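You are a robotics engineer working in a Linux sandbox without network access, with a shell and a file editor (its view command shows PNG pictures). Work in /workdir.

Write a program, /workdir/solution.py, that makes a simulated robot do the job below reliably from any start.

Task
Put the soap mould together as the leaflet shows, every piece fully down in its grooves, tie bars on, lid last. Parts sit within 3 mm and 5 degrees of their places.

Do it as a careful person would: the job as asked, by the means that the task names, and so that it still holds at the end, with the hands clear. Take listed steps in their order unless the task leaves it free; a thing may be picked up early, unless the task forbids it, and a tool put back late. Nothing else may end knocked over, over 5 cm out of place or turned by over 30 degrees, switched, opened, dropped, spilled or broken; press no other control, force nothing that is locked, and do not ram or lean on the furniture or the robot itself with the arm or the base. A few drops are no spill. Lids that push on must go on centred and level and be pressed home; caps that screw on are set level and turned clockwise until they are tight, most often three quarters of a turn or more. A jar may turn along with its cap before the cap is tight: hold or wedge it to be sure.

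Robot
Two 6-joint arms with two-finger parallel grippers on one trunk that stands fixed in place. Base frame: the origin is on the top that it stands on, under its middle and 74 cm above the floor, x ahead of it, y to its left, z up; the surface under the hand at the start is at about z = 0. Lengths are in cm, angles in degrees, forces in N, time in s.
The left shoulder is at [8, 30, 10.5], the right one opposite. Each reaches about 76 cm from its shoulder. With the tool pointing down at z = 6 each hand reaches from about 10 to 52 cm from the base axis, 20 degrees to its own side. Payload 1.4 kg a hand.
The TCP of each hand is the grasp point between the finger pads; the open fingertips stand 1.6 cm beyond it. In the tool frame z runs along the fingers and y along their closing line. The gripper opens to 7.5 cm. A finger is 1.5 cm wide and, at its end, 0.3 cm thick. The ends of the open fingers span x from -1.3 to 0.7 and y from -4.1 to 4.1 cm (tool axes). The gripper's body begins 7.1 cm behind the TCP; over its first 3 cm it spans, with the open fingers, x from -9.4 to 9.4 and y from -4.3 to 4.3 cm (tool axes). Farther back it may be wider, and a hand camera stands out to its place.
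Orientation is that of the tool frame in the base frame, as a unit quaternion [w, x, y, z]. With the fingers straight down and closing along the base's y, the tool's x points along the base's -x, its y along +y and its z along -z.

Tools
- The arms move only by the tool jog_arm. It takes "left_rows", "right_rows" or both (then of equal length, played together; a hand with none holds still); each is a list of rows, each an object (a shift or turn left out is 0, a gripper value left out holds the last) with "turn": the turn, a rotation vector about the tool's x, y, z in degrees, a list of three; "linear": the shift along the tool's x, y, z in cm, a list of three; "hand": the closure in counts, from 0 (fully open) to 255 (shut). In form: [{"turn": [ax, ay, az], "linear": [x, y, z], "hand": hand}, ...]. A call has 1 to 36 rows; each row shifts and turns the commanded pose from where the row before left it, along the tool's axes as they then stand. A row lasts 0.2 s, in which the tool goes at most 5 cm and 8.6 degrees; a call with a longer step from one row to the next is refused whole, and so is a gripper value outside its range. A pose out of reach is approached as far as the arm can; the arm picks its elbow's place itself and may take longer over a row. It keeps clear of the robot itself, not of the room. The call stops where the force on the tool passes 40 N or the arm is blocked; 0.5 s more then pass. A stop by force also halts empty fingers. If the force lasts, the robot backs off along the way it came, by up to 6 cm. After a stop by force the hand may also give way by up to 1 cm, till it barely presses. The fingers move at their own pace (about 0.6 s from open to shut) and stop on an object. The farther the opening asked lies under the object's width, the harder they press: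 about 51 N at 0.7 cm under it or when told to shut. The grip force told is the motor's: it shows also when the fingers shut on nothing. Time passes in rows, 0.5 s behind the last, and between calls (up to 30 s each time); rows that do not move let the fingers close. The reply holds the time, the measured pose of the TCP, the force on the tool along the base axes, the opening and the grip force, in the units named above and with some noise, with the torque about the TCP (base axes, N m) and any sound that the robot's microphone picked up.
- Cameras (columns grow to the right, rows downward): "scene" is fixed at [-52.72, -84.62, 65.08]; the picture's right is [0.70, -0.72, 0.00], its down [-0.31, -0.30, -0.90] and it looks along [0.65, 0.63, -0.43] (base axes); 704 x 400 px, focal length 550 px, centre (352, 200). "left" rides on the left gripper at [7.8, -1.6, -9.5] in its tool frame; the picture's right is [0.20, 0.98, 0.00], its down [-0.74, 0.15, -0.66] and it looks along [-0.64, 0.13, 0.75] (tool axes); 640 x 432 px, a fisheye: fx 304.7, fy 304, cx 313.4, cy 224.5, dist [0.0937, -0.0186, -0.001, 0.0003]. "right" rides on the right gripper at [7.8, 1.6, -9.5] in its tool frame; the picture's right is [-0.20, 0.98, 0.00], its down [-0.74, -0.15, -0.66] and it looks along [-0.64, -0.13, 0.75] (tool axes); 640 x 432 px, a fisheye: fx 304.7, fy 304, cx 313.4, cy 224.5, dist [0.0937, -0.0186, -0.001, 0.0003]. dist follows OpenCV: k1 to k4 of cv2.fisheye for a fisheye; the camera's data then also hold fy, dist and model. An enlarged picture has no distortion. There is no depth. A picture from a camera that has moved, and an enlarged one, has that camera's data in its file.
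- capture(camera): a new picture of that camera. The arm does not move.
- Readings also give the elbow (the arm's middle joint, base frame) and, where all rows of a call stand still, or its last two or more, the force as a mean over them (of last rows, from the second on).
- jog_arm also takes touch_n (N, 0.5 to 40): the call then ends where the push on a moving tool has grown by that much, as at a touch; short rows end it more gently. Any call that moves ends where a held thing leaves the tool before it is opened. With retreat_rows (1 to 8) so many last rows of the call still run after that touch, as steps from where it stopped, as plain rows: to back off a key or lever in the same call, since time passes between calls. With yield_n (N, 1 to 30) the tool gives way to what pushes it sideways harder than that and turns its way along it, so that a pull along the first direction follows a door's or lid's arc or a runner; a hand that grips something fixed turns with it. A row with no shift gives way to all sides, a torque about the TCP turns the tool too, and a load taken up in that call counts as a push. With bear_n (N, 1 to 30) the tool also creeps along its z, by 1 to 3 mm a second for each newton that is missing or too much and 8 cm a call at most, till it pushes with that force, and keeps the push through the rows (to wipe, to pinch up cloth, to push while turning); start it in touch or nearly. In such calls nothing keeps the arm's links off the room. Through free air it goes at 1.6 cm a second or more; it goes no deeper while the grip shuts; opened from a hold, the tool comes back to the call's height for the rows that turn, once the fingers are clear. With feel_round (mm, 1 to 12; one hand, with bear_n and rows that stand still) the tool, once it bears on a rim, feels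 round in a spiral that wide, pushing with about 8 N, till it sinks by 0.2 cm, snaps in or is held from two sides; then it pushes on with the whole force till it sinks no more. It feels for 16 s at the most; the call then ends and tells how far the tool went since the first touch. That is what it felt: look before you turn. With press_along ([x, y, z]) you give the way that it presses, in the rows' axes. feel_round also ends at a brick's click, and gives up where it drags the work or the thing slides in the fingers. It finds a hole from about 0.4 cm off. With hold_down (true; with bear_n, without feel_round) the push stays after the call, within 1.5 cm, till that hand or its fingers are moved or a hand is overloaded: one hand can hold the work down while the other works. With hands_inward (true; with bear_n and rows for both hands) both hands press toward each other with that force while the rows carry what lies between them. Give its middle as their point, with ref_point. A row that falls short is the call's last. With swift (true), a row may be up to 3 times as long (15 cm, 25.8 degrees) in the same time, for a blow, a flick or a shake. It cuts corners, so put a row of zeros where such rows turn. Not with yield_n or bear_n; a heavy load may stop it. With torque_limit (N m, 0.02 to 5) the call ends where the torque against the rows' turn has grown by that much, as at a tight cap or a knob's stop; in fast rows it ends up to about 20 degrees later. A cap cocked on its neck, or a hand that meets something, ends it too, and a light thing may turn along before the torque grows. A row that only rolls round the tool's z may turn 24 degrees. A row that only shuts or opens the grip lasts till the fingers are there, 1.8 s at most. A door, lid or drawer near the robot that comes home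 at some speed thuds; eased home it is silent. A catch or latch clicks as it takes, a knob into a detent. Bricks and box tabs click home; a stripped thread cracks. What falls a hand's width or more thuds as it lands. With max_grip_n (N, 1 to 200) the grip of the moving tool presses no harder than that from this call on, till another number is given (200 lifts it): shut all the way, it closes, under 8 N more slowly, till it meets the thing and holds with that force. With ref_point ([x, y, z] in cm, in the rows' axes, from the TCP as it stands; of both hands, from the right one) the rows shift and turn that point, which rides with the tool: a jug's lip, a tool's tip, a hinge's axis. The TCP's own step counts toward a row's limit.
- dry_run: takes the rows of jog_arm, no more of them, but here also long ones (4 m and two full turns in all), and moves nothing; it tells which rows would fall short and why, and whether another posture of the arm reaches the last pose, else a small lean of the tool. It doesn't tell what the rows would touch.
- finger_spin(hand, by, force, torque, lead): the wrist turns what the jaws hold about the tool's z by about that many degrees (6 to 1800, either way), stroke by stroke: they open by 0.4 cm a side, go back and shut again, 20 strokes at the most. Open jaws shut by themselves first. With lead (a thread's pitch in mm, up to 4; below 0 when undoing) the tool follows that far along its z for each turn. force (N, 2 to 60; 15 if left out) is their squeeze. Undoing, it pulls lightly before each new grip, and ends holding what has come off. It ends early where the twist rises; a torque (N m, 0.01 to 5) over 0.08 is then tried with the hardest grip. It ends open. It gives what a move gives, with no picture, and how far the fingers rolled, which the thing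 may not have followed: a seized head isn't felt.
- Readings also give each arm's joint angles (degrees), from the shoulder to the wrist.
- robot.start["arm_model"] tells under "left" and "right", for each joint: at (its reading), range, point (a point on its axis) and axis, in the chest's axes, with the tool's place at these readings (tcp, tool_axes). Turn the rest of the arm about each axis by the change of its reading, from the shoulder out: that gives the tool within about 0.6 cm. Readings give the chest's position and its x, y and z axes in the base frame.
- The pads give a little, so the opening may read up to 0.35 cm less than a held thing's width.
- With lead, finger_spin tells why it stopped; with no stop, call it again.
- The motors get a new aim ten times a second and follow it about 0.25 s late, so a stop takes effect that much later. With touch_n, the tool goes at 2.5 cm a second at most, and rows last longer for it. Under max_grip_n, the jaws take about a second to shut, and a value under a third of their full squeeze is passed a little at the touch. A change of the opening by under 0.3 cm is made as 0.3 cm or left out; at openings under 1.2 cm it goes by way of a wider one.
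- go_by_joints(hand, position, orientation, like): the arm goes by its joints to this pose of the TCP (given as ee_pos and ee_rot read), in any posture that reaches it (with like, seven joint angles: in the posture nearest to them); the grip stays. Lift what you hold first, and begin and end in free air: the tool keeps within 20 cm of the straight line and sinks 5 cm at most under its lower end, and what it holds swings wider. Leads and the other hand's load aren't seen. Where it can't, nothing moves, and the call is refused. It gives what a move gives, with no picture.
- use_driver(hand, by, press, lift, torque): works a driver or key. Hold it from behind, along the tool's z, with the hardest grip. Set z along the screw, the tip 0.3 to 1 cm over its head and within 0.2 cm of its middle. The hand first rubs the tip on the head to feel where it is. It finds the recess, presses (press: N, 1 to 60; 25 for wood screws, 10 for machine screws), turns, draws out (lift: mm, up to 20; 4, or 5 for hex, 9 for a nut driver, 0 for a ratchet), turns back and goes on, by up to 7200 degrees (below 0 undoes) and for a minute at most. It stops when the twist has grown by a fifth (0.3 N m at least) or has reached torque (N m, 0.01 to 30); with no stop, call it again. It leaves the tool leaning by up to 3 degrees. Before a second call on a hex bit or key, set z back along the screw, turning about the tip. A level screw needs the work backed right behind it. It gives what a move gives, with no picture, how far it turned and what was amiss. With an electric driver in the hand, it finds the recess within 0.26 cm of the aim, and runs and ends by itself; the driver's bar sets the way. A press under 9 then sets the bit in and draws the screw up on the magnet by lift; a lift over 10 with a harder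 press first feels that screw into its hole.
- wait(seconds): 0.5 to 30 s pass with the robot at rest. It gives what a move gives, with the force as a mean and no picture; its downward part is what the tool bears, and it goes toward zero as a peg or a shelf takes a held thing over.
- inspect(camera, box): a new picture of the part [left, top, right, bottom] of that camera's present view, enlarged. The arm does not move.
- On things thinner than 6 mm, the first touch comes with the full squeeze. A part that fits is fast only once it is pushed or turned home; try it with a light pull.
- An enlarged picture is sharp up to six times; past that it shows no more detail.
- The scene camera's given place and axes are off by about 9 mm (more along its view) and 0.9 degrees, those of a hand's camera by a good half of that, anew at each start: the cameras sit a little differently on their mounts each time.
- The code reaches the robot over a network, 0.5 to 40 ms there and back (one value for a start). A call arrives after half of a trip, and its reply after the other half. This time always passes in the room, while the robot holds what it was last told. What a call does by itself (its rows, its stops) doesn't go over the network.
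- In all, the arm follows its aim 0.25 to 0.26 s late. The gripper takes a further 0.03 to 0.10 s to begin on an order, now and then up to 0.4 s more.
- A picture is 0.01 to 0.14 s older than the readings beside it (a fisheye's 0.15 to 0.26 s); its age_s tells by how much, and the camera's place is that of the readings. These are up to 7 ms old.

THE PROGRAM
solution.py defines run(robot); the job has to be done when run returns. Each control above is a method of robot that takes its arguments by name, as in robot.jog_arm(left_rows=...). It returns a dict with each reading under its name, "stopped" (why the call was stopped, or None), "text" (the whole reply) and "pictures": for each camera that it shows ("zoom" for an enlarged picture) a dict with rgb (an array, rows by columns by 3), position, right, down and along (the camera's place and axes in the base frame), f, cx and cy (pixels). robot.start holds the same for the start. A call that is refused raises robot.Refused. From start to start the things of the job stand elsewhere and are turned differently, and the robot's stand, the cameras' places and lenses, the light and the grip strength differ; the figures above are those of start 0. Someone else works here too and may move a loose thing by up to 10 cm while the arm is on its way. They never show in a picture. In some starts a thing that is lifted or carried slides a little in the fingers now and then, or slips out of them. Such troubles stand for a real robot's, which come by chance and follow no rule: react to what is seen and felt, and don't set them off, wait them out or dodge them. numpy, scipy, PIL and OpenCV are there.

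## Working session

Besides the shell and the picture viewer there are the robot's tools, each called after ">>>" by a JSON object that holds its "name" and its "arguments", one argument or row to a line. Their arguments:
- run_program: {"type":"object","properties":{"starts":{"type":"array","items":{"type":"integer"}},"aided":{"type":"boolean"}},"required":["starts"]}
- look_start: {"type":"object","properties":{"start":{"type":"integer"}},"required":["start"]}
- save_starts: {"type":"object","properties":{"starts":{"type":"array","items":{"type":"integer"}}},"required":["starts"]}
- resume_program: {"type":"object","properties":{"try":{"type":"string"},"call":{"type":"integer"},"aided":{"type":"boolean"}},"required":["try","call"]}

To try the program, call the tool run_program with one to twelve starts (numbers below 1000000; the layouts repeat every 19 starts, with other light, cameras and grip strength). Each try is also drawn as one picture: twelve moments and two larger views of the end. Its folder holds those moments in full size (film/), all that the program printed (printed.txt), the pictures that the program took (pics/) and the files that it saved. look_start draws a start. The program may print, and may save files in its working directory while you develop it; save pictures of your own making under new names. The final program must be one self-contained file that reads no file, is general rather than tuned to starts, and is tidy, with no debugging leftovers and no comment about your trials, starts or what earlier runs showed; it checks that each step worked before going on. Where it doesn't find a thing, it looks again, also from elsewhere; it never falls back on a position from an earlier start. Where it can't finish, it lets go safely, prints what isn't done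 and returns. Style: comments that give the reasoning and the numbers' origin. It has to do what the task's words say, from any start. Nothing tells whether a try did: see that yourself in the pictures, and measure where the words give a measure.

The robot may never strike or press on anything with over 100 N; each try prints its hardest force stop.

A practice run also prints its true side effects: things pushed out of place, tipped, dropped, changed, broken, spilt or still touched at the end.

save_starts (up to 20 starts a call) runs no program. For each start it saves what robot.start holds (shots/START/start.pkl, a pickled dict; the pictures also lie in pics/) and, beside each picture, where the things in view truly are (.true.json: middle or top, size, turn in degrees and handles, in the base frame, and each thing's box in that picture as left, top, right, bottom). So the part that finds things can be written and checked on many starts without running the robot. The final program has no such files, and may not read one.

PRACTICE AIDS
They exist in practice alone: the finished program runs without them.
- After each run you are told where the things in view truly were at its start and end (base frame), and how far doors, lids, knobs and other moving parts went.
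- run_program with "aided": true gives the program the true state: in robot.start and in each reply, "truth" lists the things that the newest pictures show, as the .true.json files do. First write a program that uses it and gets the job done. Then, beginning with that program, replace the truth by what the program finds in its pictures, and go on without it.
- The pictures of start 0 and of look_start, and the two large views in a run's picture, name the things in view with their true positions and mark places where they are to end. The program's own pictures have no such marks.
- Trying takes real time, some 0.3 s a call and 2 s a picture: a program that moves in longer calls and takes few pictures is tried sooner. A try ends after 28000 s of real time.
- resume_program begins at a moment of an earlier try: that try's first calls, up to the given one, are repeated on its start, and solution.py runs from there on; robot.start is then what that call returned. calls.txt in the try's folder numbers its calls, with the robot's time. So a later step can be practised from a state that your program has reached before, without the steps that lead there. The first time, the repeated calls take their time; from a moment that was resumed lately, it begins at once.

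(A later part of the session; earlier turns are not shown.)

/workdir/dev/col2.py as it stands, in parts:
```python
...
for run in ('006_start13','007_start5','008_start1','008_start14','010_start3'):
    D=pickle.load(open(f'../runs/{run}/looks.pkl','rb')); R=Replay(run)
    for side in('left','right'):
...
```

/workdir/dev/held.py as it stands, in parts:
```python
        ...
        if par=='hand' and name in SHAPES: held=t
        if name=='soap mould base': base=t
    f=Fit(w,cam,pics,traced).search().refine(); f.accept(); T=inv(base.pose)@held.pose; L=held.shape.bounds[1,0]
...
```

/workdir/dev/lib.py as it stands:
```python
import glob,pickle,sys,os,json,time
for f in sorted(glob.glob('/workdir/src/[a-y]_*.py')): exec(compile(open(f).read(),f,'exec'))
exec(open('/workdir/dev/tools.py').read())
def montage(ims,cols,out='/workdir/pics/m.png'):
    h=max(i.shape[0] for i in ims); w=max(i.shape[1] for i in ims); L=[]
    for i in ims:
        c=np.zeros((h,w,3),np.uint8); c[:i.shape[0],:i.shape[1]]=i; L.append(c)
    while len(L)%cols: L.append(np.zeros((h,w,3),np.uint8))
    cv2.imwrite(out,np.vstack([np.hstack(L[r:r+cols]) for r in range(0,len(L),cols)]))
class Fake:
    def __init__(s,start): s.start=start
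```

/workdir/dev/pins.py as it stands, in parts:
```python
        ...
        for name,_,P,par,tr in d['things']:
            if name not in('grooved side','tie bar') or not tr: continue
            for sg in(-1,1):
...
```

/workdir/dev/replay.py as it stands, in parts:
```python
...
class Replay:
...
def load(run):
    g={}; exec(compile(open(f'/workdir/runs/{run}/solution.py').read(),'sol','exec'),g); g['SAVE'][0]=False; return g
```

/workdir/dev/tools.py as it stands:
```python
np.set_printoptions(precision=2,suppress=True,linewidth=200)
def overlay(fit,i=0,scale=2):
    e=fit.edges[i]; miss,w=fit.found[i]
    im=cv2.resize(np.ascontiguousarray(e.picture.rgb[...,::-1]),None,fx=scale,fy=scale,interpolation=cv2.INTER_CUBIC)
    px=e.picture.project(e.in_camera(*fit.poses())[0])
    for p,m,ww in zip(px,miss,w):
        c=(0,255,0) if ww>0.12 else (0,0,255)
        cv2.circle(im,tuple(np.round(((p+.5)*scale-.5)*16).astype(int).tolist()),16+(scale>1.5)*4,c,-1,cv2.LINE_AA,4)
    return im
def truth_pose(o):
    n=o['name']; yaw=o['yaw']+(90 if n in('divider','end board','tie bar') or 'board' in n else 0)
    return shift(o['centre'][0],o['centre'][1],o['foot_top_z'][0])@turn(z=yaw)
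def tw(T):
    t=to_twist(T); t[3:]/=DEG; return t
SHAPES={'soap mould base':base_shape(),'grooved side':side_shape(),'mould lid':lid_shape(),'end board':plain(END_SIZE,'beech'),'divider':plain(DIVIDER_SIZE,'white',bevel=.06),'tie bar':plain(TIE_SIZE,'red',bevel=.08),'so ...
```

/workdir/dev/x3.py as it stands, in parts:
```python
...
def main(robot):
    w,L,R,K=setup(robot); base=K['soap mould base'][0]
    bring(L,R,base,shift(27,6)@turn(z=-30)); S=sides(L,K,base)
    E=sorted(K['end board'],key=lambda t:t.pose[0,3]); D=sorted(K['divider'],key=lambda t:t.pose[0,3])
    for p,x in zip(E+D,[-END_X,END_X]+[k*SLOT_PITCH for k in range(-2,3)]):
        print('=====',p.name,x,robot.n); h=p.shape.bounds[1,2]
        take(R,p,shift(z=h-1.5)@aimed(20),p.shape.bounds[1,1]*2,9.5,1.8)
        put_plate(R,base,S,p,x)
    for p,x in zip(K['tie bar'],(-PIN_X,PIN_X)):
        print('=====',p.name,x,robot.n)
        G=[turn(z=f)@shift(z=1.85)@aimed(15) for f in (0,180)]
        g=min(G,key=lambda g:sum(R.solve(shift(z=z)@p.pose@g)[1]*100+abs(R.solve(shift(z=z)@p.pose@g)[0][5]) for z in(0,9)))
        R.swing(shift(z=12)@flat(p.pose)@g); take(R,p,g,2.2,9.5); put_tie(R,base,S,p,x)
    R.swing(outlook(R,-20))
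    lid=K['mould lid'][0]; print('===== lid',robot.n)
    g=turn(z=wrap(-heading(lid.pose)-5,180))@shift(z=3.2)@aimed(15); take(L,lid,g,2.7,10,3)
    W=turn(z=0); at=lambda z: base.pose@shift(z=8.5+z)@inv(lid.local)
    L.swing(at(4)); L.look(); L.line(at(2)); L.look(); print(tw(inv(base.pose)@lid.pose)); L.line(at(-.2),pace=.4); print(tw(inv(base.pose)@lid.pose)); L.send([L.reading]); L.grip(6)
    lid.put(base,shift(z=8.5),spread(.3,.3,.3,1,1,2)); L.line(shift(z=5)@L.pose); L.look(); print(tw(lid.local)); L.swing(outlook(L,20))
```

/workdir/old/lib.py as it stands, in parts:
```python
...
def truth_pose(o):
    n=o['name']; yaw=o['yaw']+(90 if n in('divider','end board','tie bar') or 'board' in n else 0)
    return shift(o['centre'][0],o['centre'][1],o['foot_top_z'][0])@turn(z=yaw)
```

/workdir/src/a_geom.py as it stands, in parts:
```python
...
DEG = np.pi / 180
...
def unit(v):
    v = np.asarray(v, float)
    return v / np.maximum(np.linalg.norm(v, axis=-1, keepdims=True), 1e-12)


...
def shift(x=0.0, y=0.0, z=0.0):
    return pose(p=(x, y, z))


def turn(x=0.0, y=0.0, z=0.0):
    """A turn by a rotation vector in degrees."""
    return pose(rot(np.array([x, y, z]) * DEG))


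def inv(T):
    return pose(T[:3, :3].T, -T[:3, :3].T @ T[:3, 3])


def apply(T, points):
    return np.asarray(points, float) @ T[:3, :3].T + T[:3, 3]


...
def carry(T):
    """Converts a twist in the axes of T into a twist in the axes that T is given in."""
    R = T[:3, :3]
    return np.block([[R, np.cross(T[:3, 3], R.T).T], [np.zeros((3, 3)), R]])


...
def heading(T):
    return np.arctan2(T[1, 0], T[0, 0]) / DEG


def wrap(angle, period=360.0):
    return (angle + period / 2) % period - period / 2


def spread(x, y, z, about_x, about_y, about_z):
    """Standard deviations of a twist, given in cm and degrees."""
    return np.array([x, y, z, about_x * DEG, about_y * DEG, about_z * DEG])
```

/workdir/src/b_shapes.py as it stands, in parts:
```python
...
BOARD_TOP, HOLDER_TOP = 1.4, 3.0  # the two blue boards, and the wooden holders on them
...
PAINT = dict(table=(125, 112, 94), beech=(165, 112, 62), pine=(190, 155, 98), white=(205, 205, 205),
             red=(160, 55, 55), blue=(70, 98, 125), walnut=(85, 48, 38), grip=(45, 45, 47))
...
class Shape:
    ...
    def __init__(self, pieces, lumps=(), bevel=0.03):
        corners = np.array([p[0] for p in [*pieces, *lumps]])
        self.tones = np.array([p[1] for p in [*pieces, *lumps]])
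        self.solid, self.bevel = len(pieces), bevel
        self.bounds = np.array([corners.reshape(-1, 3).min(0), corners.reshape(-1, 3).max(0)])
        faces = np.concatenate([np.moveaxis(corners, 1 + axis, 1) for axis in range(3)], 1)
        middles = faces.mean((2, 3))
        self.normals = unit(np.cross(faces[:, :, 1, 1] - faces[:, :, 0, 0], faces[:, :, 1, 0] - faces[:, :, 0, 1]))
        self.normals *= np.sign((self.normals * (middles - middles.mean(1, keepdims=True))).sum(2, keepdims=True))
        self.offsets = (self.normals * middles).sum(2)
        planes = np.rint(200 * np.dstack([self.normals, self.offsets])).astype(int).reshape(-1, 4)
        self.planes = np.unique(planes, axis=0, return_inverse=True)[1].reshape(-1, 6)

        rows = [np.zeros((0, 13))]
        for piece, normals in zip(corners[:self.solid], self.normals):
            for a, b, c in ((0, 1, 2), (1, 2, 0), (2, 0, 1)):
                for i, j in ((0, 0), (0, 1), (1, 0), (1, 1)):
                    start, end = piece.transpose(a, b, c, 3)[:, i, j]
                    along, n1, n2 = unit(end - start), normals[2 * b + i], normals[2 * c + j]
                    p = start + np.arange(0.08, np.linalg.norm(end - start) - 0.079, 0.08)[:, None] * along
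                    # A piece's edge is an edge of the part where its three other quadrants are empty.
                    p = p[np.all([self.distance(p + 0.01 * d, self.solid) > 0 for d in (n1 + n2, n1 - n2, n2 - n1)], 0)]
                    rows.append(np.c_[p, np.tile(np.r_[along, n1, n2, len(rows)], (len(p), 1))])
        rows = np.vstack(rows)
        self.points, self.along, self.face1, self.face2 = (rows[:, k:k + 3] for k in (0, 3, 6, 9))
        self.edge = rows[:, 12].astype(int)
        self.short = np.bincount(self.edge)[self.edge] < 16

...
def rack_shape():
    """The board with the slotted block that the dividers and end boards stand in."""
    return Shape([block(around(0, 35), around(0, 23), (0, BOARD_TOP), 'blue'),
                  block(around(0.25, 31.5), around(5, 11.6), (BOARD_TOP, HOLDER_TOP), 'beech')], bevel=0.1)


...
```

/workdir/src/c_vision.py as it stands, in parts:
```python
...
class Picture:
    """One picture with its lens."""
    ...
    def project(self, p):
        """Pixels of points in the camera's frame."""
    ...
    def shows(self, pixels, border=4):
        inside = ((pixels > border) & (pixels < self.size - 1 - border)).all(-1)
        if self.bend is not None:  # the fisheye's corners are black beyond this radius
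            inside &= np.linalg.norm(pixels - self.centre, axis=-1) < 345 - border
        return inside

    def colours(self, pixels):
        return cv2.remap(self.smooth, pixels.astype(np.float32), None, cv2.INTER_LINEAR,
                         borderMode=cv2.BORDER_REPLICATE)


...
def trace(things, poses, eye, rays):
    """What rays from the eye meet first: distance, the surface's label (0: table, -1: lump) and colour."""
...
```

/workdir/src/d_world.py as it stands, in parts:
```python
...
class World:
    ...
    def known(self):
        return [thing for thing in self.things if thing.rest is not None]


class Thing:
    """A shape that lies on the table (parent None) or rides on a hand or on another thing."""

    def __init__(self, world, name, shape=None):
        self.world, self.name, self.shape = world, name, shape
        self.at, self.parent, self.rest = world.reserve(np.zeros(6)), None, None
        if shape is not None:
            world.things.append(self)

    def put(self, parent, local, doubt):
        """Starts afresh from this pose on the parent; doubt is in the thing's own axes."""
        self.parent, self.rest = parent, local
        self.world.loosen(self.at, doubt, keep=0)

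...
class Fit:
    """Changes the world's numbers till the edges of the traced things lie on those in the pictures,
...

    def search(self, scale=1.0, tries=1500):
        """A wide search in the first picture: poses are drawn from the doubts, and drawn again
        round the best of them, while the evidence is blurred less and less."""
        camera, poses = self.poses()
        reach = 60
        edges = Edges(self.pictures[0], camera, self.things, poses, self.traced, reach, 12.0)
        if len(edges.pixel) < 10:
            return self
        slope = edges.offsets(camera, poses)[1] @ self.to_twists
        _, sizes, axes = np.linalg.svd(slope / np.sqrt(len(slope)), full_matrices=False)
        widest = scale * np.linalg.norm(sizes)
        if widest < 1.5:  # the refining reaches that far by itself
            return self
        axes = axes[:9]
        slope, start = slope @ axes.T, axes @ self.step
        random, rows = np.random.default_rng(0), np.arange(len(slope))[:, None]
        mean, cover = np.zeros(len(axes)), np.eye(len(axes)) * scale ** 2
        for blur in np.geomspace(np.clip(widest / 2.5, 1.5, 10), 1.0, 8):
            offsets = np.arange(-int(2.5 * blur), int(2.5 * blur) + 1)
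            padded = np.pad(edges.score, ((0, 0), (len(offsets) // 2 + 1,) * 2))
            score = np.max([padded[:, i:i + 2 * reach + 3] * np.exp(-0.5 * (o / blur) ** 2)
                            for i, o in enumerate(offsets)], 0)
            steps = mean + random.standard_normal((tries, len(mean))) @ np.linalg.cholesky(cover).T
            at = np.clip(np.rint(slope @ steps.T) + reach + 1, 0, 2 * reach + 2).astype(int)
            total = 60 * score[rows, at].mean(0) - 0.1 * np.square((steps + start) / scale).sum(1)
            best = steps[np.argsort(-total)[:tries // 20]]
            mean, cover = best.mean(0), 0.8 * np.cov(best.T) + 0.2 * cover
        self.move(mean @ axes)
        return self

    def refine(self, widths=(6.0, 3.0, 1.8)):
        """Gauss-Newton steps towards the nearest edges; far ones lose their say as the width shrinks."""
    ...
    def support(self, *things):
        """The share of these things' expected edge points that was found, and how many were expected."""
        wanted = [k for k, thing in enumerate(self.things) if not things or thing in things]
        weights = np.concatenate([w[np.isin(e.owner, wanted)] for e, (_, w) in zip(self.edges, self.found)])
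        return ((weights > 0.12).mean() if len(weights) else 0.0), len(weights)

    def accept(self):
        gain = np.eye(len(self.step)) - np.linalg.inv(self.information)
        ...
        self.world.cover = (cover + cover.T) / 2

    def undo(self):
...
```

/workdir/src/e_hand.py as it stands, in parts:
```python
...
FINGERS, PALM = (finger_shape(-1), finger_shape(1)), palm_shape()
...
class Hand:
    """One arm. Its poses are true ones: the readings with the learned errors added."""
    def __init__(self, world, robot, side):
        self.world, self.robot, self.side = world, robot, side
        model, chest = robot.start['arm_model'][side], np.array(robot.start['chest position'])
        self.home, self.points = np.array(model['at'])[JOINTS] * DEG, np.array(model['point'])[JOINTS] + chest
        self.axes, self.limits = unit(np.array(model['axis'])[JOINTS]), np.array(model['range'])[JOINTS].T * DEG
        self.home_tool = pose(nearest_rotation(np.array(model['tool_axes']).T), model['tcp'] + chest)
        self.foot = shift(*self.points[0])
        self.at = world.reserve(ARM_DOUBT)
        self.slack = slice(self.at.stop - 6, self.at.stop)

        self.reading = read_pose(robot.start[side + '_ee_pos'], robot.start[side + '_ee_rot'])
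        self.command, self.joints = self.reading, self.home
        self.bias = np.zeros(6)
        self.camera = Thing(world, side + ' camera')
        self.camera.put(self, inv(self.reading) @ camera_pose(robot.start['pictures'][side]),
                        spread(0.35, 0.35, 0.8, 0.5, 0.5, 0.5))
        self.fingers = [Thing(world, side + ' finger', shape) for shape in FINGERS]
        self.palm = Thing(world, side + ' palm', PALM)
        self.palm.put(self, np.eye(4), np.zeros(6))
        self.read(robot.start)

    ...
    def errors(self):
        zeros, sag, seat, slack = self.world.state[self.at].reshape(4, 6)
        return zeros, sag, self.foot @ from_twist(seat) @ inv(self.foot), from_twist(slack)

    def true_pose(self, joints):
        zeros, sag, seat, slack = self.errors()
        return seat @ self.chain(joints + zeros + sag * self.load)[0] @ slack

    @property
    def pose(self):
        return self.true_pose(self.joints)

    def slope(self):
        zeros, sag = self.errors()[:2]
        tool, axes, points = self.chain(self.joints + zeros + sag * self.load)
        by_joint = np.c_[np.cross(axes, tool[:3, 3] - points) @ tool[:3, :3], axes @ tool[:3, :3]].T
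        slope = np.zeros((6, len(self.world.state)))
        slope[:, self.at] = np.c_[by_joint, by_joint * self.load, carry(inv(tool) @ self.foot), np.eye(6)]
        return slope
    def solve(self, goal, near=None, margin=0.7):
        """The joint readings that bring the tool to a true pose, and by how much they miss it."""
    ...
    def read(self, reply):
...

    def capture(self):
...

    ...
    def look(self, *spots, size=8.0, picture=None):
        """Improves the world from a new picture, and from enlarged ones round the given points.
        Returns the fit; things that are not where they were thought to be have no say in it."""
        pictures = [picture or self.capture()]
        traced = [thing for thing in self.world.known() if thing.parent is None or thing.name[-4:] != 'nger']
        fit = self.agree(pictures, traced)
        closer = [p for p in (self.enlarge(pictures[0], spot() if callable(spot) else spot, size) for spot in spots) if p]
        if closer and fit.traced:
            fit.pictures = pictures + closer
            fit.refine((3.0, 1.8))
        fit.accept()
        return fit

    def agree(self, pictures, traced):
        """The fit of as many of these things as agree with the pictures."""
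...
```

View /workdir/pics/m.png

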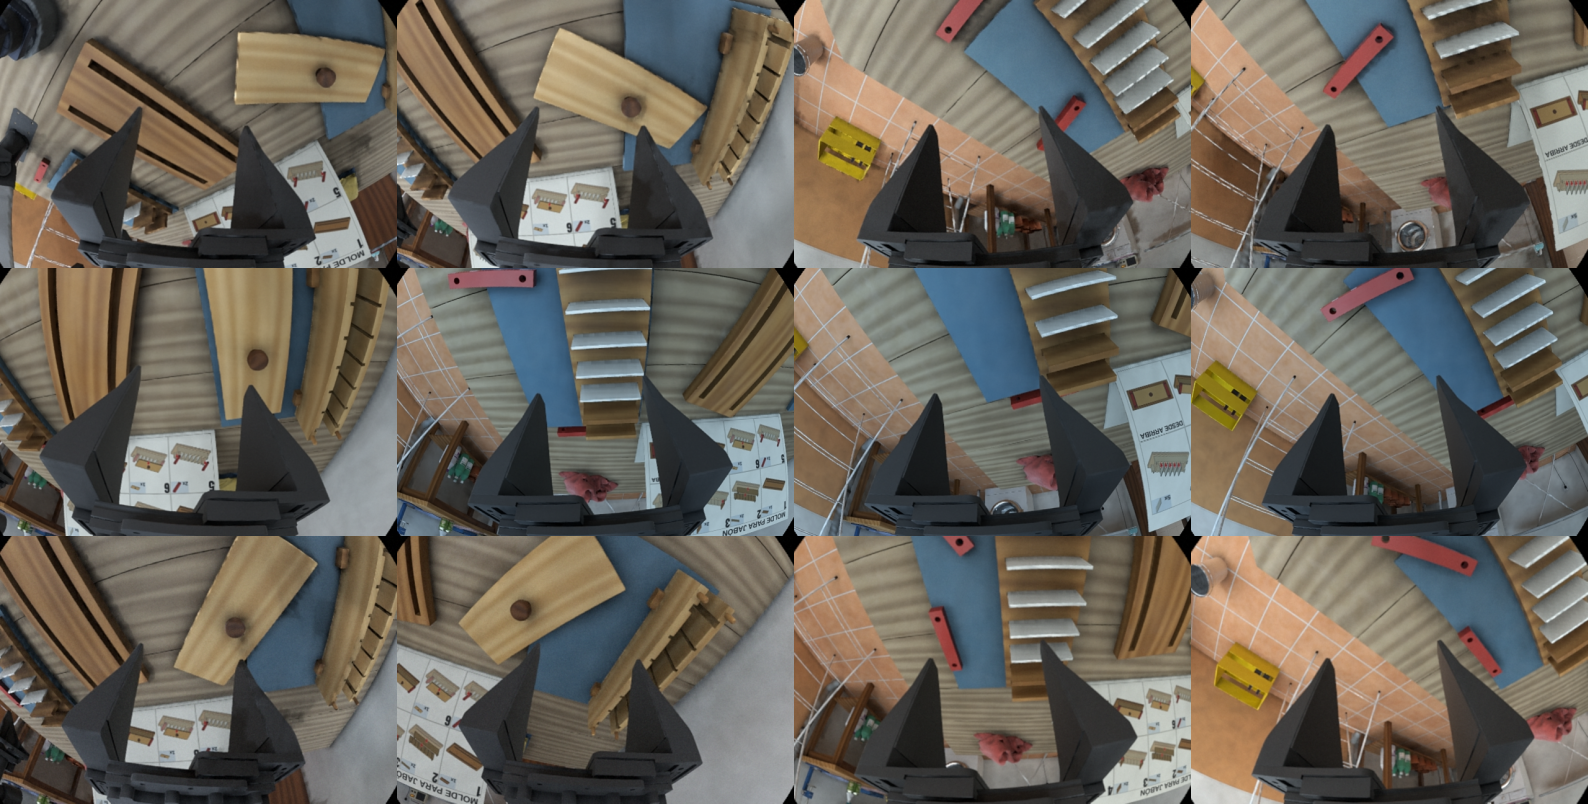

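```bash
cd /workdir; python3 - <<'E'
import re
p='src/b_shapes.py'; s=open(p).read()
s=s.replace('''        self.solid, self.bevel = len(pieces), bevel
''','''        self.solid, self.bevel = len(pieces), bevel
''')
open(p,'w').write(s)
p='src/d_world.py'; s=open(p).read()
s=s.replace('''        return [thing for thing in self.things if thing.rest is not None]
''','''        return [thing for thing in self.things if thing.known]
''')
s=s.replace('''    def __init__(self, world, name, shape=None):
        self.world, self.name, self.shape = world, name, shape
''','''    def __init__(self, world, name, shape=None, paint=None):
        self.world, self.name, self.shape, self.paint = world, name, shape, paint
''')
s=s.replace('''    @property
    def local(self):
''','''    def forget(self):
        self.put(None, None, np.zeros(6))

    @property
    def known(self):
        return self.rest is not None and (not isinstance(self.parent, Thing) or self.parent.known)

    def family(self):
        """This thing and those that ride on it."""
        return [thing for thing in self.world.things if thing is self or thing.parent is self]

    @property
    def local(self):
''')
open(p,'w').write(s)
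p='src/e_hand.py'; s=open(p).read()
s=s.replace("""Thing(world, side + ' finger', shape) for""","""Thing(world, side + ' finger', shape, 'grip') for""").replace("""Thing(world, side + ' palm', PALM)""","""Thing(world, side + ' palm', PALM, 'grip')""")
s=s.replace("""if thing.parent is None or thing.name[-4:] != 'nger']""","""if thing.paint != 'grip']""")
open(p,'w').write(s)
E
cat > src/f_find.py <<'E'
# ---------------------------------------------------------------- finding things
# A thing is first sought by its colour and outline in a plan of the table. The edge fit then
# has to confirm the find, which also rules out the drawings on the leaflet.

CELL = 0.5
PLAN = np.dstack(np.meshgrid(np.arange(2, 68, CELL), np.arange(-64, 66, CELL)))


def ramp(value, low, high):
    return np.clip((value - low) / (high - low), 0, 1)


def evidence(tones, paint):
    """From -1 to 1: how much log colours, taken relative to the table's, speak for a paint.
    Each ramp lies about half way between that paint and its nearest rival in PAINT."""
    red, green, blue = np.moveaxis(tones, -1, 0)
    is_red = ramp(red - 2 * green + blue, 0.35, 0.65)
    is_wood = ramp(red - blue, 0.12, 0.28) * (1 - is_red)
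    is_white = ramp(blue, 0.25, 0.45) * (1 - ramp(np.abs(red - blue + 0.25), 0.15, 0.3))
    if paint == 'blue':  # what lies on a board doesn't speak against it
        return 2 * ramp(blue - red, 0.35, 0.55) - 1 + np.maximum(is_red + is_wood, is_white)
    return 2 * {'red': is_red, 'white': is_white}.get(paint, is_wood) - 1


class Plan:
    """A picture's evidence for a paint, leaving out what known things explain or hide."""

    def __init__(self, world, picture, camera, paint):
        self.picture, self.camera, self.stride = picture, camera, 3
        pixels = np.dstack(np.meshgrid(*[np.arange(0.0, n, self.stride) for n in picture.size]))
        rays, things = picture.rays(pixels.reshape(-1, 2)) @ camera[:3, :3].T, world.known()
        reach, label, expected = trace(things, [thing.pose for thing in things], camera[:3, 3], rays)
        met = camera[:3, 3] + reach[:, None] * rays
        tones = np.log(picture.colours(pixels).reshape(-1, 3) + 2)
        table = np.log(PAINT['table'])
        bare = (label == 0) & (reach < 50) & (np.ptp(tones - table, axis=1) < 0.25) & (tones.min(1) > 3.5)
        seen_table = np.median(tones[bare], 0) if bare.sum() > 200 else table
        values = evidence(tones - seen_table, paint) * (evidence(expected - table, paint) < 0.5)
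        self.values = values.reshape(pixels.shape[:2]).astype(np.float32)
        self.cover = cv2.dilate(met[:, 2].reshape(pixels.shape[:2]).astype(np.float32), np.ones((3, 3)))

    def level(self, height):
        """The evidence on a level plane; 0 where the picture tells nothing."""
        seen = apply(inv(self.camera), np.dstack([PLAN, np.full(PLAN.shape[:2], height)]))
        pixels = self.picture.project(seen)
        values, cover = (cv2.remap(a, (pixels / self.stride).astype(np.float32), None, cv2.INTER_LINEAR)
                         for a in (self.values, self.cover))
        return values * (self.picture.shows(pixels) & (cover < height + 2) & (np.linalg.norm(seen, axis=2) < 60))

    def rectangles(self, size, height, count=3):
        """The best places for a rectangle that is painted inside and not round about."""
        level, rim = self.level(height), np.clip(min(size) / 4, 1.0, 2.5)
        half = int(np.hypot(*(size / 2 + rim)) / CELL) + 1
        cells = CELL * np.dstack(np.meshgrid(*[np.arange(-half, half + 1)] * 2))
        angles, scores = np.arange(-90.0, 90.0, 4.0), []
        for angle in angles:
            outside = (np.abs(cells @ turn(z=angle)[:2, :2]) - size / 2).max(2)
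            inner = ramp(-outside, -CELL / 2, CELL / 2)
            ring = ramp(-outside, -rim - CELL / 2, -rim + CELL / 2) - inner
            kernel = 0.6 * inner / inner.sum() - 0.4 * ring / ring.sum()
            scores.append(cv2.filter2D(level, -1, kernel, borderType=cv2.BORDER_CONSTANT))
        scores, places = np.array(scores), []
        while len(places) < count and scores.max() > 0.2:
            k, row, column = np.unravel_index(scores.argmax(), scores.shape)
            places.append(shift(*PLAN[row, column]) @ turn(z=angles[k]))
            near = np.linalg.norm(PLAN - PLAN[row, column], axis=2) < 2 * rim
            scores[(np.abs(wrap(angles - angles[k], 180)) < 20)[:, None, None] & near] = -1
        return places


def discover(hand, picture, thing, lies, loose):
    """Seeks a thing in a picture, in each of the ways that it may lie (turns of its own axes).
    A loose one may rest on the table or on a board, or slant between them."""
    world = hand.world
    thing.forget()
    plan = Plan(world, picture, hand.camera.pose, thing.paint)
    others = hand.agree([picture], [t for t in world.known() if t.paint != 'grip'])
    others.undo()
    doubt = spread(1.0, 1.0, 0.8 if loose else 0.02, 4 if loose else 0.1, 4 if loose else 0.1, 3)

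    def attempt(place, lie):
        thing.put(None, place, np.abs(carry(inv(lie))) @ doubt)
        return Fit(world, hand.camera, [picture], others.traced + thing.family()).search().refine()

    finds = []
    for lie in lies:
        low, high = np.sort(apply(lie, thing.shape.body), 0)
        lie = shift(*-(low + high)[:2] / 2, -low[2] + (BOARD_TOP / 2 if loose else 0)) @ lie
        for place in plan.rectangles((high - low)[:2], lie[2, 3] + (low[2] + 3 * high[2]) / 4):
            fit = attempt(place @ lie, pose(lie[:3, :3]))
            share, count = fit.support(*thing.family())
            finds.append((count * (share - 0.55) - 0.3 * fit.step @ fit.step, share, place @ lie, pose(lie[:3, :3])))
            LOGF(thing, place, share, count, fit)
            fit.undo()
    merit, share, place, lie = max(finds, key=lambda find: find[0], default=(0, 0, None, None))
    if merit < 8 or share < 0.65:
        thing.forget()
        return False
    attempt(place, lie).accept()
    return True


E
python3 - <<'E'
p='/workdir/src/b_shapes.py'; s=open(p).read()
s=s.replace('''        self.bounds = np.array([corners.reshape(-1, 3).min(0), corners.reshape(-1, 3).max(0)])
''','''        self.bounds = np.array([corners.reshape(-1, 3).min(0), corners.reshape(-1, 3).max(0)])
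        body = corners[:max(self.solid, 1)].reshape(-1, 3)  # the bounds without the lumps
        self.body = np.array([body.min(0), body.max(0)])
''')
open(p,'w').write(s)
E
cat > dev/tf.py <<'E'
from lib import *
from replay import Replay
V=len(sys.argv)>2
def LOGF(t,p,s,c,f):
    if V: print('      ',t.name,p[:2,3],round(heading(p)),'%.2f %d chi %.1f'%(s,c,np.linalg.norm(f.step)))
import glob
for run in sorted(glob.glob('../runs/'+sys.argv[1])):
    R=Replay(os.path.basename(run)); w=World(); H={s:Hand(w,R,s) for s in('left','right')}
    for s,h in H.items(): Fit(w,h.camera,[Picture(R.start['pictures'][s])],h.fingers).search().refine().accept()
    mk=lambda n,p:Thing(w,n,SHAPES[n],p)
    base=mk('soap mould base','beech'); stand=mk('soap mould sides board','blue'); rack=mk('soap mould dividers board','blue'); lid=mk('mould lid','pine'); ties=[mk('tie bar','red') for _ in'ab']
    for y,a in((4.5,180),(10,0)): mk('grooved side','pine').put(stand,shift(0,y,BOARD_TOP)@turn(z=a),spread(.3,.1,.02,.3,.1,.3))
    for k in range(7): mk(*(('divider','white') if k<5 else('end board','beech'))).put(rack,shift(-13.6+4.6*k,5,BOARD_TOP)@turn(z=90),spread(.1,.1,.02,.5,.1,.5))
    I=np.eye(4); W={'left':[(base,[I],0),(stand,[I,turn(z=180)],0),(lid,[I],1)],'right':[(base,[I],0),(rack,[I,turn(z=180)],0)]+[(t,[I,turn(x=90)],1) for t in ties]}
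    print(run); t0=time.time(); T={}
    for i,(n,a,r) in enumerate(R.L[1:],1):
        for o in r.get('truth') or []: T[(o['name'],*o['centre'])]=o
        if n=='jog_arm': H['left' if 'left_rows' in a else 'right'].read(r)
        if n=='capture':
            h=H[a['camera']]; R.n=i-1; pic=h.capture(); got=[]
            if V: print('   pic',i)
            for t,lies,loose in W[h.side]:
                if not t.known and discover(h,pic,t,lies,loose): got.append(t.name[-13:])
            f=h.look(picture=pic); print('  ',i,h.side[0],got,'%.2f %d'%f.support(),[t.name for t in w.known() if t.paint!='grip' and t not in f.traced])
    out=[]
    for t in [base,stand,rack,lid,*ties]:
        if not t.known: out.append(t.name+' MISSING'); continue
        c=apply(t.pose,t.shape.bounds.mean(0)); o=min([o for o in T.values() if o['name']==t.name],key=lambda o:np.linalg.norm(c-o['centre']))
        out.append('%s %.1f t%.0f/%d'%(c-o['centre'],wrap(heading(t.pose)-heading(truth_pose(o)),180),np.degrees(np.arccos(t.pose[2,2])),o['tilt']))
    print('  ',' '.join(out),'%.0fs'%(time.time()-t0))
E
cd dev; python3 tf.py '011*'
```

```text
../runs/011_start21Traceback (most recent call last):
  File "/workdir/dev/tf.py", line 23, in <module>
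    if not t.known and discover(h,pic,t,lies,loose): got.append(t.name[-13:])
                       ~~~~~~~~^^^^^^^^^^^^^^^^^^^^
  File "/workdir/src/f_find.py", line 93, in discover
    LOGF(thing, place, share, count, fit)
    ^^^^
NameError: name 'LOGF' is not defined
```

```bash
cd /workdir/dev; sed -i 's/^import glob$/import glob,lib; lib.LOGF=LOGF/' tf.py; python3 tf.py '011*' 2>&1 | cut -c1-230
```

```text
../runs/011_start21
   2 l ['ap mould base', 'mould lid'] 0.93 381 []
   4 l [] 0.95 345 []
   6 l [] 0.85 155 []
   8 r ['ividers board'] 0.95 639 []
   10 r ['tie bar'] 0.73 79 ['soap mould base', 'soap mould dividers board', 'divider', 'divider', 'divider', 'divider', 'end board']
   12 r ['tie bar'] 0.72 43 ['soap mould dividers board', 'tie bar', 'divider', 'divider', 'divider', 'end board', 'end board']
   14 r [] 0.80 138 ['soap mould dividers board', 'tie bar', 'divider', 'divider', 'divider', 'divider', 'divider']
   16 r [] 0.00 0 ['soap mould base', 'soap mould dividers board', 'divider', 'divider', 'end board', 'end board']
   [-3.46 -0.37  0.  ] -1.5 t0/0 soap mould sides board MISSING [-3.98 -0.5  -0.  ] -0.8 t0/0 [-3.07 -0.55  0.43] -0.4 t0/0 [-3.04  1.4   0.52] 0.0 t2/0 [-2.01  1.56 -0.04] -1.2 t2/0 10s
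../runs/011_start24
   2 l ['ap mould base', 'mould lid'] 0.92 309 []
   4 l [] 0.87 239 []
   6 l [] 1.00 75 []
   8 r [] 0.94 472 []
   10 r ['ividers board', 'tie bar', 'tie bar'] 0.99 696 []
   12 r [] 0.99 507 []
   14 r [] 0.94 545 []
   16 r [] 0.98 426 []
   [ 0.1   0.27 -0.  ] -0.3 t0/0 soap mould sides board MISSING [0.06 0.16 0.  ] -0.2 t0/0 [0.1  0.11 0.51] -0.1 t2/0 [-0.01  0.19  0.04] -0.3 t1/180 [-0.01  0.12  0.  ] 0.4 t1/0 8s
../runs/011_start27
   2 l ['ap mould base', 'mould lid'] 0.89 414 []
   4 l [] 0.94 348 []
   6 l [] 0.93 162 []
   8 r ['ividers board', 'tie bar', 'tie bar'] 0.93 855 []
   10 r [] 0.88 512 ['tie bar', 'end board']
   12 r [] 0.80 169 ['tie bar', 'end board']
   14 r [] 0.79 190 ['tie bar', 'end board']
   16 r [] 0.70 143 ['tie bar', 'end board']
   [-0.58  0.44 -0.  ] 1.4 t0/0 soap mould sides board MISSING [-4.75  0.58  0.01] 1.0 t0/0 [-1.06  0.45  0.38] 0.8 t8/7 [ 1.13 -0.55 -1.54] -0.7 t3/0 [0.09 0.73 0.05] 1.1 t1/0 10s
../runs/011_start29
   2 l ['ap mould base', 'mould lid'] 0.78 421 []
   4 l [] 0.89 245 ['mould lid']
   6 l ['d sides board'] 0.85 396 ['soap mould base', 'mould lid']
   8 r [] 0.95 358 ['soap mould sides board', 'mould lid']
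   10 r ['ividers board', 'tie bar'] 0.90 666 ['soap mould sides board']
   12 r ['tie bar'] 0.93 54 ['soap mould dividers board', 'tie bar', 'divider', 'divider', 'divider', 'divider', 'end board', 'end board']
   14 r [] 0.74 34 ['soap mould dividers board', 'tie bar', 'divider', 'divider', 'divider', 'divider', 'divider', 'end board', 'end board']
   16 r [] 0.92 286 ['tie bar']
   [-1.65 -2.67  0.02] 3.1 t0/0 [ 1.98 -0.56 -0.03] 3.2 t0/0 [-2.12 -2.74  0.01] 2.8 t0/0 [-1.99 -3.86 -1.48] 4.3 t1/0 [-1.72 -2.53  0.02] 3.1 t0/0 [-3.54 -1.23 -0.34] 3.8 t1/0 14s
../runs/011_start30
   2 l ['ap mould base', 'mould lid'] 0.90 399 []
   4 l ['d sides board'] 0.98 602 []
   6 l [] 0.93 488 []
   8 r ['tie bar', 'tie bar'] 0.90 504 []
   10 r ['ividers board'] 0.87 628 []
   12 r [] 0.97 304 []
   14 r [] 0.96 297 []
   16 r [] 0.92 364 []
   [-0.78 -1.12 -0.01] -1.4 t0/0 [ 0.16 -0.73  0.  ] -1.5 t0/0 [-1.38 -1.24  0.01] -1.2 t0/0 [-0.37 -1.23  0.24] -1.5 t11/11 [-1.5  -1.26 -0.04] -0.9 t1/0 [-1.39 -1.38 -0.07] -1.1 t1/0 10s
../runs/011_start34
   2 l ['ap mould base'] 0.93 376 []
   4 l [] 0.95 327 []
   6 l [] 0.87 139 []
   8 r ['ividers board', 'tie bar'] 0.93 648 []
   10 r [] 0.84 476 []
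   12 r [] 0.92 155 []
   14 r ['tie bar'] 0.91 260 []
   16 r [] 0.88 261 []
   [ 0.14  0.35 -0.01] 0.7 t0/0 soap mould sides board MISSING [0.19 0.35 0.01] 0.2 t0/0 mould lid MISSING [ 0.35  0.42 -0.07] 0.7 t1/0 [0.27 0.2  0.56] 0.8 t3/0 10s
```

```bash
cd /workdir/dev; cat > views.py <<'E'
from lib import *
st=pickle.load(open('../shots/0/start.pkl','rb')); w=World(); H={s:Hand(w,Fake(st),s) for s in('left','right')}
def aimed(l): return turn(y=180-l)
def cover(h,T,X,Y):
    pic=Picture(st['pictures'][h.side]); P=np.dstack(np.meshgrid(np.arange(*X,2.),np.arange(*Y,2.))).reshape(-1,2); P=np.c_[P,np.full(len(P),2.)]
    cam=T@h.camera.local; s=apply(inv(cam),P); ok=pic.shows(pic.project(s))&(s[:,2]>0)
    th=h.fingers+[h.palm]; far,lab,_=trace(th,[T@t.local for t in th],cam[:3,3],unit(P-cam[:3,3]))
    return (ok&(lab==0)).mean(),np.linalg.norm(s,axis=1).mean()
for side,X,Y in(('right',(17,57),(-45,-17)),('left',(18,56),(25,55)),('left',(10,46),(-12,22)),('right',(10,30),(-52,-28))):
    h=H[side]; out=[]
    for x in range(14,44,4):
      for y in range(int(Y[0])-12,int(Y[1])+12,5):
        for yaw in(-90,-60,-30,0,30,60,90):
          for z,lean in((16,0),(20,6),(24,12),(28,20),(32,28),(20,15),(24,20)):
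            T=shift(x,y,z)@turn(z=yaw)@aimed(lean); c,d=cover(h,T,X,Y)
            if c>.75: out.append((c-d/400,c,d,x,y,yaw,z,lean))
    out.sort(reverse=True); n=0
    for o in out[:1500]:
        q,m=h.solve(shift(o[3],o[4],o[6])@turn(z=o[5])@aimed(o[7]),margin=3)
        if m<.05: print(side,np.array(o[1:]),q/DEG); n+=1
        if n>5: break
    print()
E
time python3 views.py
```

```text
right [  0.91  37.32  22.   -27.     0.    20.    15.  ] [ 10.65 -24.37 105.23  84.38  92.73  10.3 ]
right [  0.9   35.42  30.   -22.   -30.    20.    15.  ] [ 18.53  -4.47  90.52  83.88 101.17  47.54]
right [  0.91  44.9   14.   -12.    30.    20.    15.  ] [ 66.13 -16.73 100.42  84.1   98.77  35.19]
right [  0.88  32.56  30.   -22.   -90.    16.     0.  ] [  8.54  -5.95 102.24  83.7   89.99  98.54]
right [  0.89  38.51  22.   -22.     0.    20.    15.  ] [ 26.64 -20.77 103.09  84.2   96.66  25.86]
right [  0.89  40.3   22.   -17.     0.    20.    15.  ] [ 39.19 -14.72  98.98  84.    99.41  38.22]

left [ 0.93 37.46 26.   28.   30.   20.   15.  ] [  5.8  -15.92  99.86  83.8   98.71  34.86]
left [ 0.92 38.44 30.   23.   30.   20.   15.  ] [ 16.35  -5.22  91.22  83.53 100.79  45.36]
left [ 0.91 35.83 30.   28.   30.   20.   15.  ] [ 4.84 -7.71 93.52 81.79 98.5  33.91]
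left [ 0.91 37.53 22.   33.   30.   20.   15.  ] [-10.55 -24.2  105.08  84.93  94.94  18.83]
left [ 0.92 41.04 26.   18.    0.   20.   15.  ] [31.03 -9.46 95.01 81.52 97.67 30.16]
left [ 0.91 37.25 34.   23.   30.   20.   15.  ] [ 14.11   2.99  83.2   82.92 100.38  43.12]

left [  0.92  36.44  14.     6.   -30.    20.    15.  ] [71.65 -4.84 90.92 82.6  99.9  40.66]
left [  0.92  37.49  14.    11.   -30.    20.    15.  ] [ 67.26 -14.8   99.05  83.71  99.01  36.3 ]
left [  0.92  37.7   18.    16.   -60.    20.    15.  ] [ 49.38 -20.01 102.72  82.54  87.26 -10.27]
left [  0.92  39.43  14.    16.   -60.    20.    15.  ] [ 60.27 -24.74 105.44  84.3   90.07   0.26]
left [  0.91  36.02  14.     1.   -30.    20.    15.  ] [ 74.65   5.75  80.21  83.25 100.48  43.66]
left [  0.92  39.18  22.    21.   -60.    20.    15.  ] [ 29.29 -19.67 102.37  84.32  82.4  -29.85]

right [  0.99  33.68  30.   -24.   -30.    16.     0.  ] [ 7.79  2.26 94.3  83.42 89.99 37.79]
right [  1.    37.12  30.   -19.   -30.    16.     0.  ] [17.56  4.68 91.74 83.58 89.99 47.57]
right [  0.98  33.32  26.   -24.   -30.    16.     0.  ] [  9.07  -6.3  102.55  83.74  89.99  39.07]
right [  0.98  36.8   26.   -19.   -30.    16.     0.  ] [ 20.29  -3.55 100.05  83.49  89.99  50.29]
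right [  0.97  30.19  14.   -54.     0.    16.     0.  ] [-62.68  -0.03  96.64  83.38  89.99 -62.68]
right [  0.96  32.43  22.   -59.    30.    16.     0.  ] [-53.53  13.93  80.96  85.    90.01 -83.53]

real	0m54.667s
user	0m36.157s
sys	0m18.681s
```

```bash
cd /workdir/dev; for s in 21 34 24; do python3 tf.py 011_start$s v 2>&1 | sed -n '1,/pic 8/p' | cut -c1-130; done
```

```text
../runs/011_start21
   pic 2
       soap mould base [32.  1.] -26 0.94 297 chi 1.5
       soap mould base [36.5 -1.5] -30 0.69 249 chi 2.1
       soap mould base [27.5  3.5] -26 0.94 300 chi 2.9
       mould lid [35.  30.5] 2 0.90 78 chi 2.4
       mould lid [40.  30.5] 2 0.48 88 chi 1.1
       mould lid [30.  30.5] 2 0.93 75 chi 3.3
   2 l ['ap mould base', 'mould lid'] 0.93 381 []
   pic 4
   4 l [] 0.95 345 []
   pic 6
   6 l [] 0.85 155 []
   pic 8
../runs/011_start34
   pic 2
       soap mould base [31. 13.] -82 0.93 379 chi 1.7
       soap mould base [30.5 18. ] -86 0.84 374 chi 2.3
       soap mould base [31.5  6.5] -86 0.87 376 chi 2.0
       mould lid [ 42.  -16.5] -2 0.40 62 chi 1.4
       mould lid [ 53.  -19.5] -42 0.22 65 chi 2.4
       mould lid [ 53.5 -23. ] -70 0.30 60 chi 1.4
   2 l ['ap mould base'] 0.93 376 []
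   pic 4
       mould lid [43.5 60. ] -6 0.57 90 chi 3.1
   4 l [] 0.95 327 []
   pic 6
       mould lid [33. 60.] 2 0.46 141 chi 1.0
   6 l [] 0.87 139 []
   pic 8
../runs/011_start24
   pic 2
       soap mould base [21.5 -1.5] -62 1.00 215 chi 1.3
       soap mould base [19.  3.] -62 0.95 211 chi 3.5
       soap mould base [24. -6.] -62 0.76 245 chi 0.7
       mould lid [35.5 30. ] -6 0.78 90 chi 2.5
       mould lid [40.5 29.5] -6 0.43 58 chi 2.4
       mould lid [30.5 30.5] -6 0.67 100 chi 3.0
   2 l ['ap mould base', 'mould lid'] 0.92 309 []
   pic 4
   4 l [] 0.87 239 []
   pic 6
   6 l [] 1.00 75 []
   pic 8
```

```bash
cd /workdir; python3 - <<'E'
p='src/d_world.py'; s=open(p).read()
s=s.replace('''    def search(self, scale=1.0, tries=1500):
        """A wide search in the first picture: poses are drawn from the doubts, and drawn again
        round the best of them, while the evidence is blurred less and less."""''','''    def search(self, scale=1.0, pixels=40.0, tries=1500):
        """A wide search in the first picture: poses are drawn from the doubts (scaled, and limited
        to so many pixels each), and again round the best, while the evidence is blurred less and less."""''')
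s=s.replace('''        widest = scale * np.linalg.norm(sizes)
''','''        scale = np.minimum(scale, pixels / np.maximum(sizes[:9], 1e-9))
        widest = np.linalg.norm(scale * sizes[:9])
''').replace("np.eye(len(axes)) * scale ** 2","np.diag(scale ** 2)")
open(p,'w').write(s)
p='src/f_find.py'; s=open(p).read()
s=s.replace("kernel = 0.6 * inner / inner.sum() - 0.4 * ring / ring.sum()","kernel = inner / inner.sum() - 0.5 * ring / ring.sum()").replace("scores.max() > 0.2","scores.max() > 0.15")
s=s.replace('''    others = hand.agree([picture], [t for t in world.known() if t.paint != 'grip'])
    others.undo()
''','')
s=s.replace("others.traced + thing.family()).search().refine()","thing.family()).search(pixels=10).refine()")
open(p,'w').write(s)
p='dev/tf.py'; s=open(p).read()
s=s.replace("got=[]\n","got=[]; h.look(picture=pic)\n")
open(p,'w').write(s)
E
cd dev; python3 tf.py '011*' 2>&1 | cut -c1-230
```

```text
../runs/011_start21
   2 l ['ap mould base', 'd sides board', 'mould lid'] 0.87 484 []
   4 l [] 0.96 739 []
   6 l [] 0.91 708 []
   8 r ['ividers board'] 0.93 692 []
   10 r ['tie bar'] 0.93 664 []
   12 r [] 0.91 327 []
   14 r [] 0.93 426 []
   16 r [] 0.96 284 []
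   [-3.5  -0.76 -0.02] -1.0 t0/0 [-3.2  -0.78  0.01] -0.0 t0/0 [-3.8  -0.82  0.01] -0.5 t0/0 [-3.26 -0.85  0.31] 0.0 t1/0 [-3.9  -0.69 -0.05] -0.4 t0/0 tie bar MISSING 9s
../runs/011_start24
   2 l ['ap mould base', 'd sides board', 'mould lid'] 0.84 426 []
   4 l [] 0.94 588 []
   6 l [] 0.94 646 []
   8 r [] 0.92 544 []
   10 r ['ividers board', 'tie bar', 'tie bar'] 0.98 716 []
   12 r [] 0.99 507 []
   14 r [] 0.94 555 []
   16 r [] 0.98 426 []
   [-0.    0.46 -0.01] 0.3 t0/0 [-0.33  0.67  0.01] 0.3 t0/0 [0.34 0.54 0.  ] 0.5 t0/0 [-0.27  0.72  0.27] 0.2 t0/0 [0.45 0.47 0.03] 0.4 t1/180 [0.38 0.59 0.03] 1.2 t1/0 7s
../runs/011_start27
   2 l ['ap mould base', 'mould lid'] 0.77 113 ['soap mould base']
   4 l ['d sides board'] 0.94 595 []
   6 l [] 0.96 514 []
   8 r ['ividers board', 'tie bar', 'tie bar'] 0.98 906 []
   10 r [] 0.94 653 []
   12 r [] 0.97 274 []
   14 r [] 0.90 276 []
   16 r [] 0.95 311 []
   [-0.13  0.65 -0.01] 2.3 t0/0 [-1.54  1.09  0.  ] 2.5 t0/0 [0.86 1.04 0.  ] 1.9 t0/0 [-1.06  0.98  0.26] 1.3 t6/7 [1.1  1.17 0.08] 2.1 t1/0 [1.12 1.16 0.06] 2.0 t1/0 7s
../runs/011_start29
   2 l ['ap mould base'] 0.88 345 []
   4 l [] 0.87 238 []
   6 l ['mould lid'] 0.70 123 []
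   8 r ['ividers board', 'tie bar'] 0.95 655 []
   10 r ['tie bar'] 0.88 442 ['soap mould base', 'tie bar', 'divider', 'end board']
   12 r [] 0.00 0 ['soap mould dividers board', 'tie bar', 'tie bar', 'divider', 'divider', 'divider', 'divider', 'divider', 'end board', 'end board']
   14 r [] 0.68 37 ['soap mould dividers board', 'tie bar', 'tie bar', 'divider', 'divider', 'divider', 'divider', 'divider', 'end board']
   16 r [] 0.77 271 ['soap mould base', 'tie bar', 'divider', 'end board']
   [ 0.4  -2.78 -0.  ] 6.2 t0/0 soap mould sides board MISSING [ 3.58 -1.83  0.01] 6.1 t0/0 [ 3.03 18.54 -1.3 ] -52.6 t5/0 [ 4.37 -1.11  0.15] 6.9 t1/0 [ 0.03 -1.85  0.05] 6.2 t0/0 10s
../runs/011_start30
   2 l ['ap mould base', 'mould lid'] 0.90 407 []
   4 l ['d sides board'] 0.98 603 []
   6 l [] 0.92 296 ['grooved side']
   8 r ['ividers board', 'tie bar', 'tie bar'] 0.94 949 []
   10 r [] 0.87 624 []
   12 r [] 0.97 301 []
   14 r [] 0.96 291 []
   16 r [] 0.93 367 []
   [-2.55 -1.47 -0.  ] -1.6 t0/0 [-1.45 -1.22  0.  ] -1.7 t0/0 [-3.36 -1.61  0.  ] -1.3 t0/0 [-2.02 -1.65  0.29] -1.7 t12/11 [-3.34 -1.78 -0.03] -1.3 t1/0 [-3.45 -1.64 -0.07] -1.0 t1/0 7s
../runs/011_start34
   2 l ['ap mould base'] 0.93 376 []
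   4 l ['mould lid'] 0.91 406 []
   6 l [] 0.87 139 ['mould lid']
   8 r ['ividers board', 'tie bar'] 0.92 649 []
   10 r [] 0.84 473 []
   12 r [] 0.92 153 []
   14 r ['tie bar'] 0.92 257 []
   16 r [] 0.88 257 []
   [ 0.18  0.42 -0.01] 0.6 t0/0 soap mould sides board MISSING [0.19 0.42 0.01] 0.1 t0/0 [ 3.73 17.17 -0.78] 1.0 t4/0 [ 0.32  0.47 -0.06] 0.7 t1/0 [0.2  0.3  0.62] 0.7 t3/0 8s
```

```bash
cd /workdir/dev; for s in 29 34; do python3 tf.py 011_start$s v 2>&1 | sed -n '1,/pic 8/p' | cut -c1-130 | grep -v "mould base \["; done; cat > tf2.py <<'E'
from lib import *
from replay import Replay
ims=[]
for run,i in (('011_start29',4),('011_start29',6),('011_start34',4),('011_start34',6)):
    R=Replay(run); w=World(); h=Hand(w,R,'left'); h.read(R.L[i-1][2]); R.n=i-1; pic=h.capture()
    P=Plan(w,pic,h.camera.pose,'blue'); L=P.level(2.0)
    px=pic.project(apply(inv(h.camera.pose),np.dstack([PLAN,np.full(PLAN.shape[:2],2.)]))); top=pic.colours(px)[...,::-1].astype(np.uint8)
    ims.append(cv2.resize(np.vstack([top[140:],cv2.cvtColor((127+127*L[140:]).astype(np.uint8),8)]),None,fx=2.4,fy=2.4))
montage(ims,4)
E
python3 tf2.py
```

```text
../runs/011_start29
   pic 2
       soap mould sides board [36.5 36.5] 86 0.16 258 chi 1.9
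       soap mould sides board [30.5 31.5] -2 0.40 94 chi 1.8
       soap mould sides board [33.  33.5] -74 0.14 184 chi 2.5
       soap mould sides board [36.5 36.5] 86 0.23 190 chi 2.1
       soap mould sides board [30.5 31.5] -2 0.14 359 chi 2.8
       soap mould sides board [33.  33.5] -74 0.11 231 chi 3.0
       mould lid [25. -3.] 10 0.61 83 chi 1.8
       mould lid [35. 23.] 62 0.36 124 chi 2.1
       mould lid [25.5 -9. ] 10 0.91 23 chi 1.1
   2 l ['ap mould base'] 0.88 345 []
   pic 4
       soap mould sides board [33.5 35.5] -2 0.23 387 chi 4.7
       soap mould sides board [38.5 35.5] 2 0.20 393 chi 3.6
       soap mould sides board [16.5 27.5] 58 0.52 94 chi 0.6
       soap mould sides board [33.5 35.5] -2 0.12 494 chi 2.9
       soap mould sides board [38.5 35.5] 2 0.11 485 chi 2.3
       soap mould sides board [16.5 27.5] 58 0.13 471 chi 3.4
       mould lid [40.5 43.5] 2 0.51 133 chi 2.7
       mould lid [35.5 43. ] -2 0.52 135 chi 2.3
       mould lid [45.5 43.5] 2 0.45 143 chi 2.7
   4 l [] 0.87 238 []
   pic 6
       soap mould sides board [42.5 38. ] -2 0.21 394 chi 3.8
       soap mould sides board [37.5 38. ] -2 0.22 502 chi 4.2
       soap mould sides board [23.  25.5] 74 0.08 262 chi 2.8
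       soap mould sides board [42.5 38. ] -2 0.12 465 chi 3.8
       soap mould sides board [37.5 38. ] -2 0.10 492 chi 4.0
       soap mould sides board [23.  25.5] 74 0.06 464 chi 2.4
       mould lid [40.  45.5] -2 0.69 87 chi 1.6
       mould lid [45. 46.] -2 0.64 47 chi 1.6
       mould lid [39.5 47.5] 18 0.49 86 chi 3.2
   6 l ['mould lid'] 0.70 123 []
   pic 8
../runs/011_start34
   pic 2
       soap mould sides board [ 36. -21.] 2 0.37 209 chi 3.0
       soap mould sides board [ 36. -21.] 2 0.59 111 chi 2.9
       mould lid [ 42.  -16.5] -2 0.44 59 chi 2.4
       mould lid [ 53.5 -20. ] -42 0.30 53 chi 3.7
       mould lid [ 53.5 -23. ] -70 0.34 62 chi 1.4
   2 l ['ap mould base'] 0.93 376 []
   pic 4
       mould lid [44. 62.] 6 0.12 69 chi 1.6
       mould lid [39.  60.5] -6 0.71 68 chi 2.6
       mould lid [49. 63.] 10 0.57 90 chi 3.0
   4 l ['mould lid'] 0.91 406 []
   pic 6
   6 l [] 0.87 139 ['mould lid']
   pic 8
```

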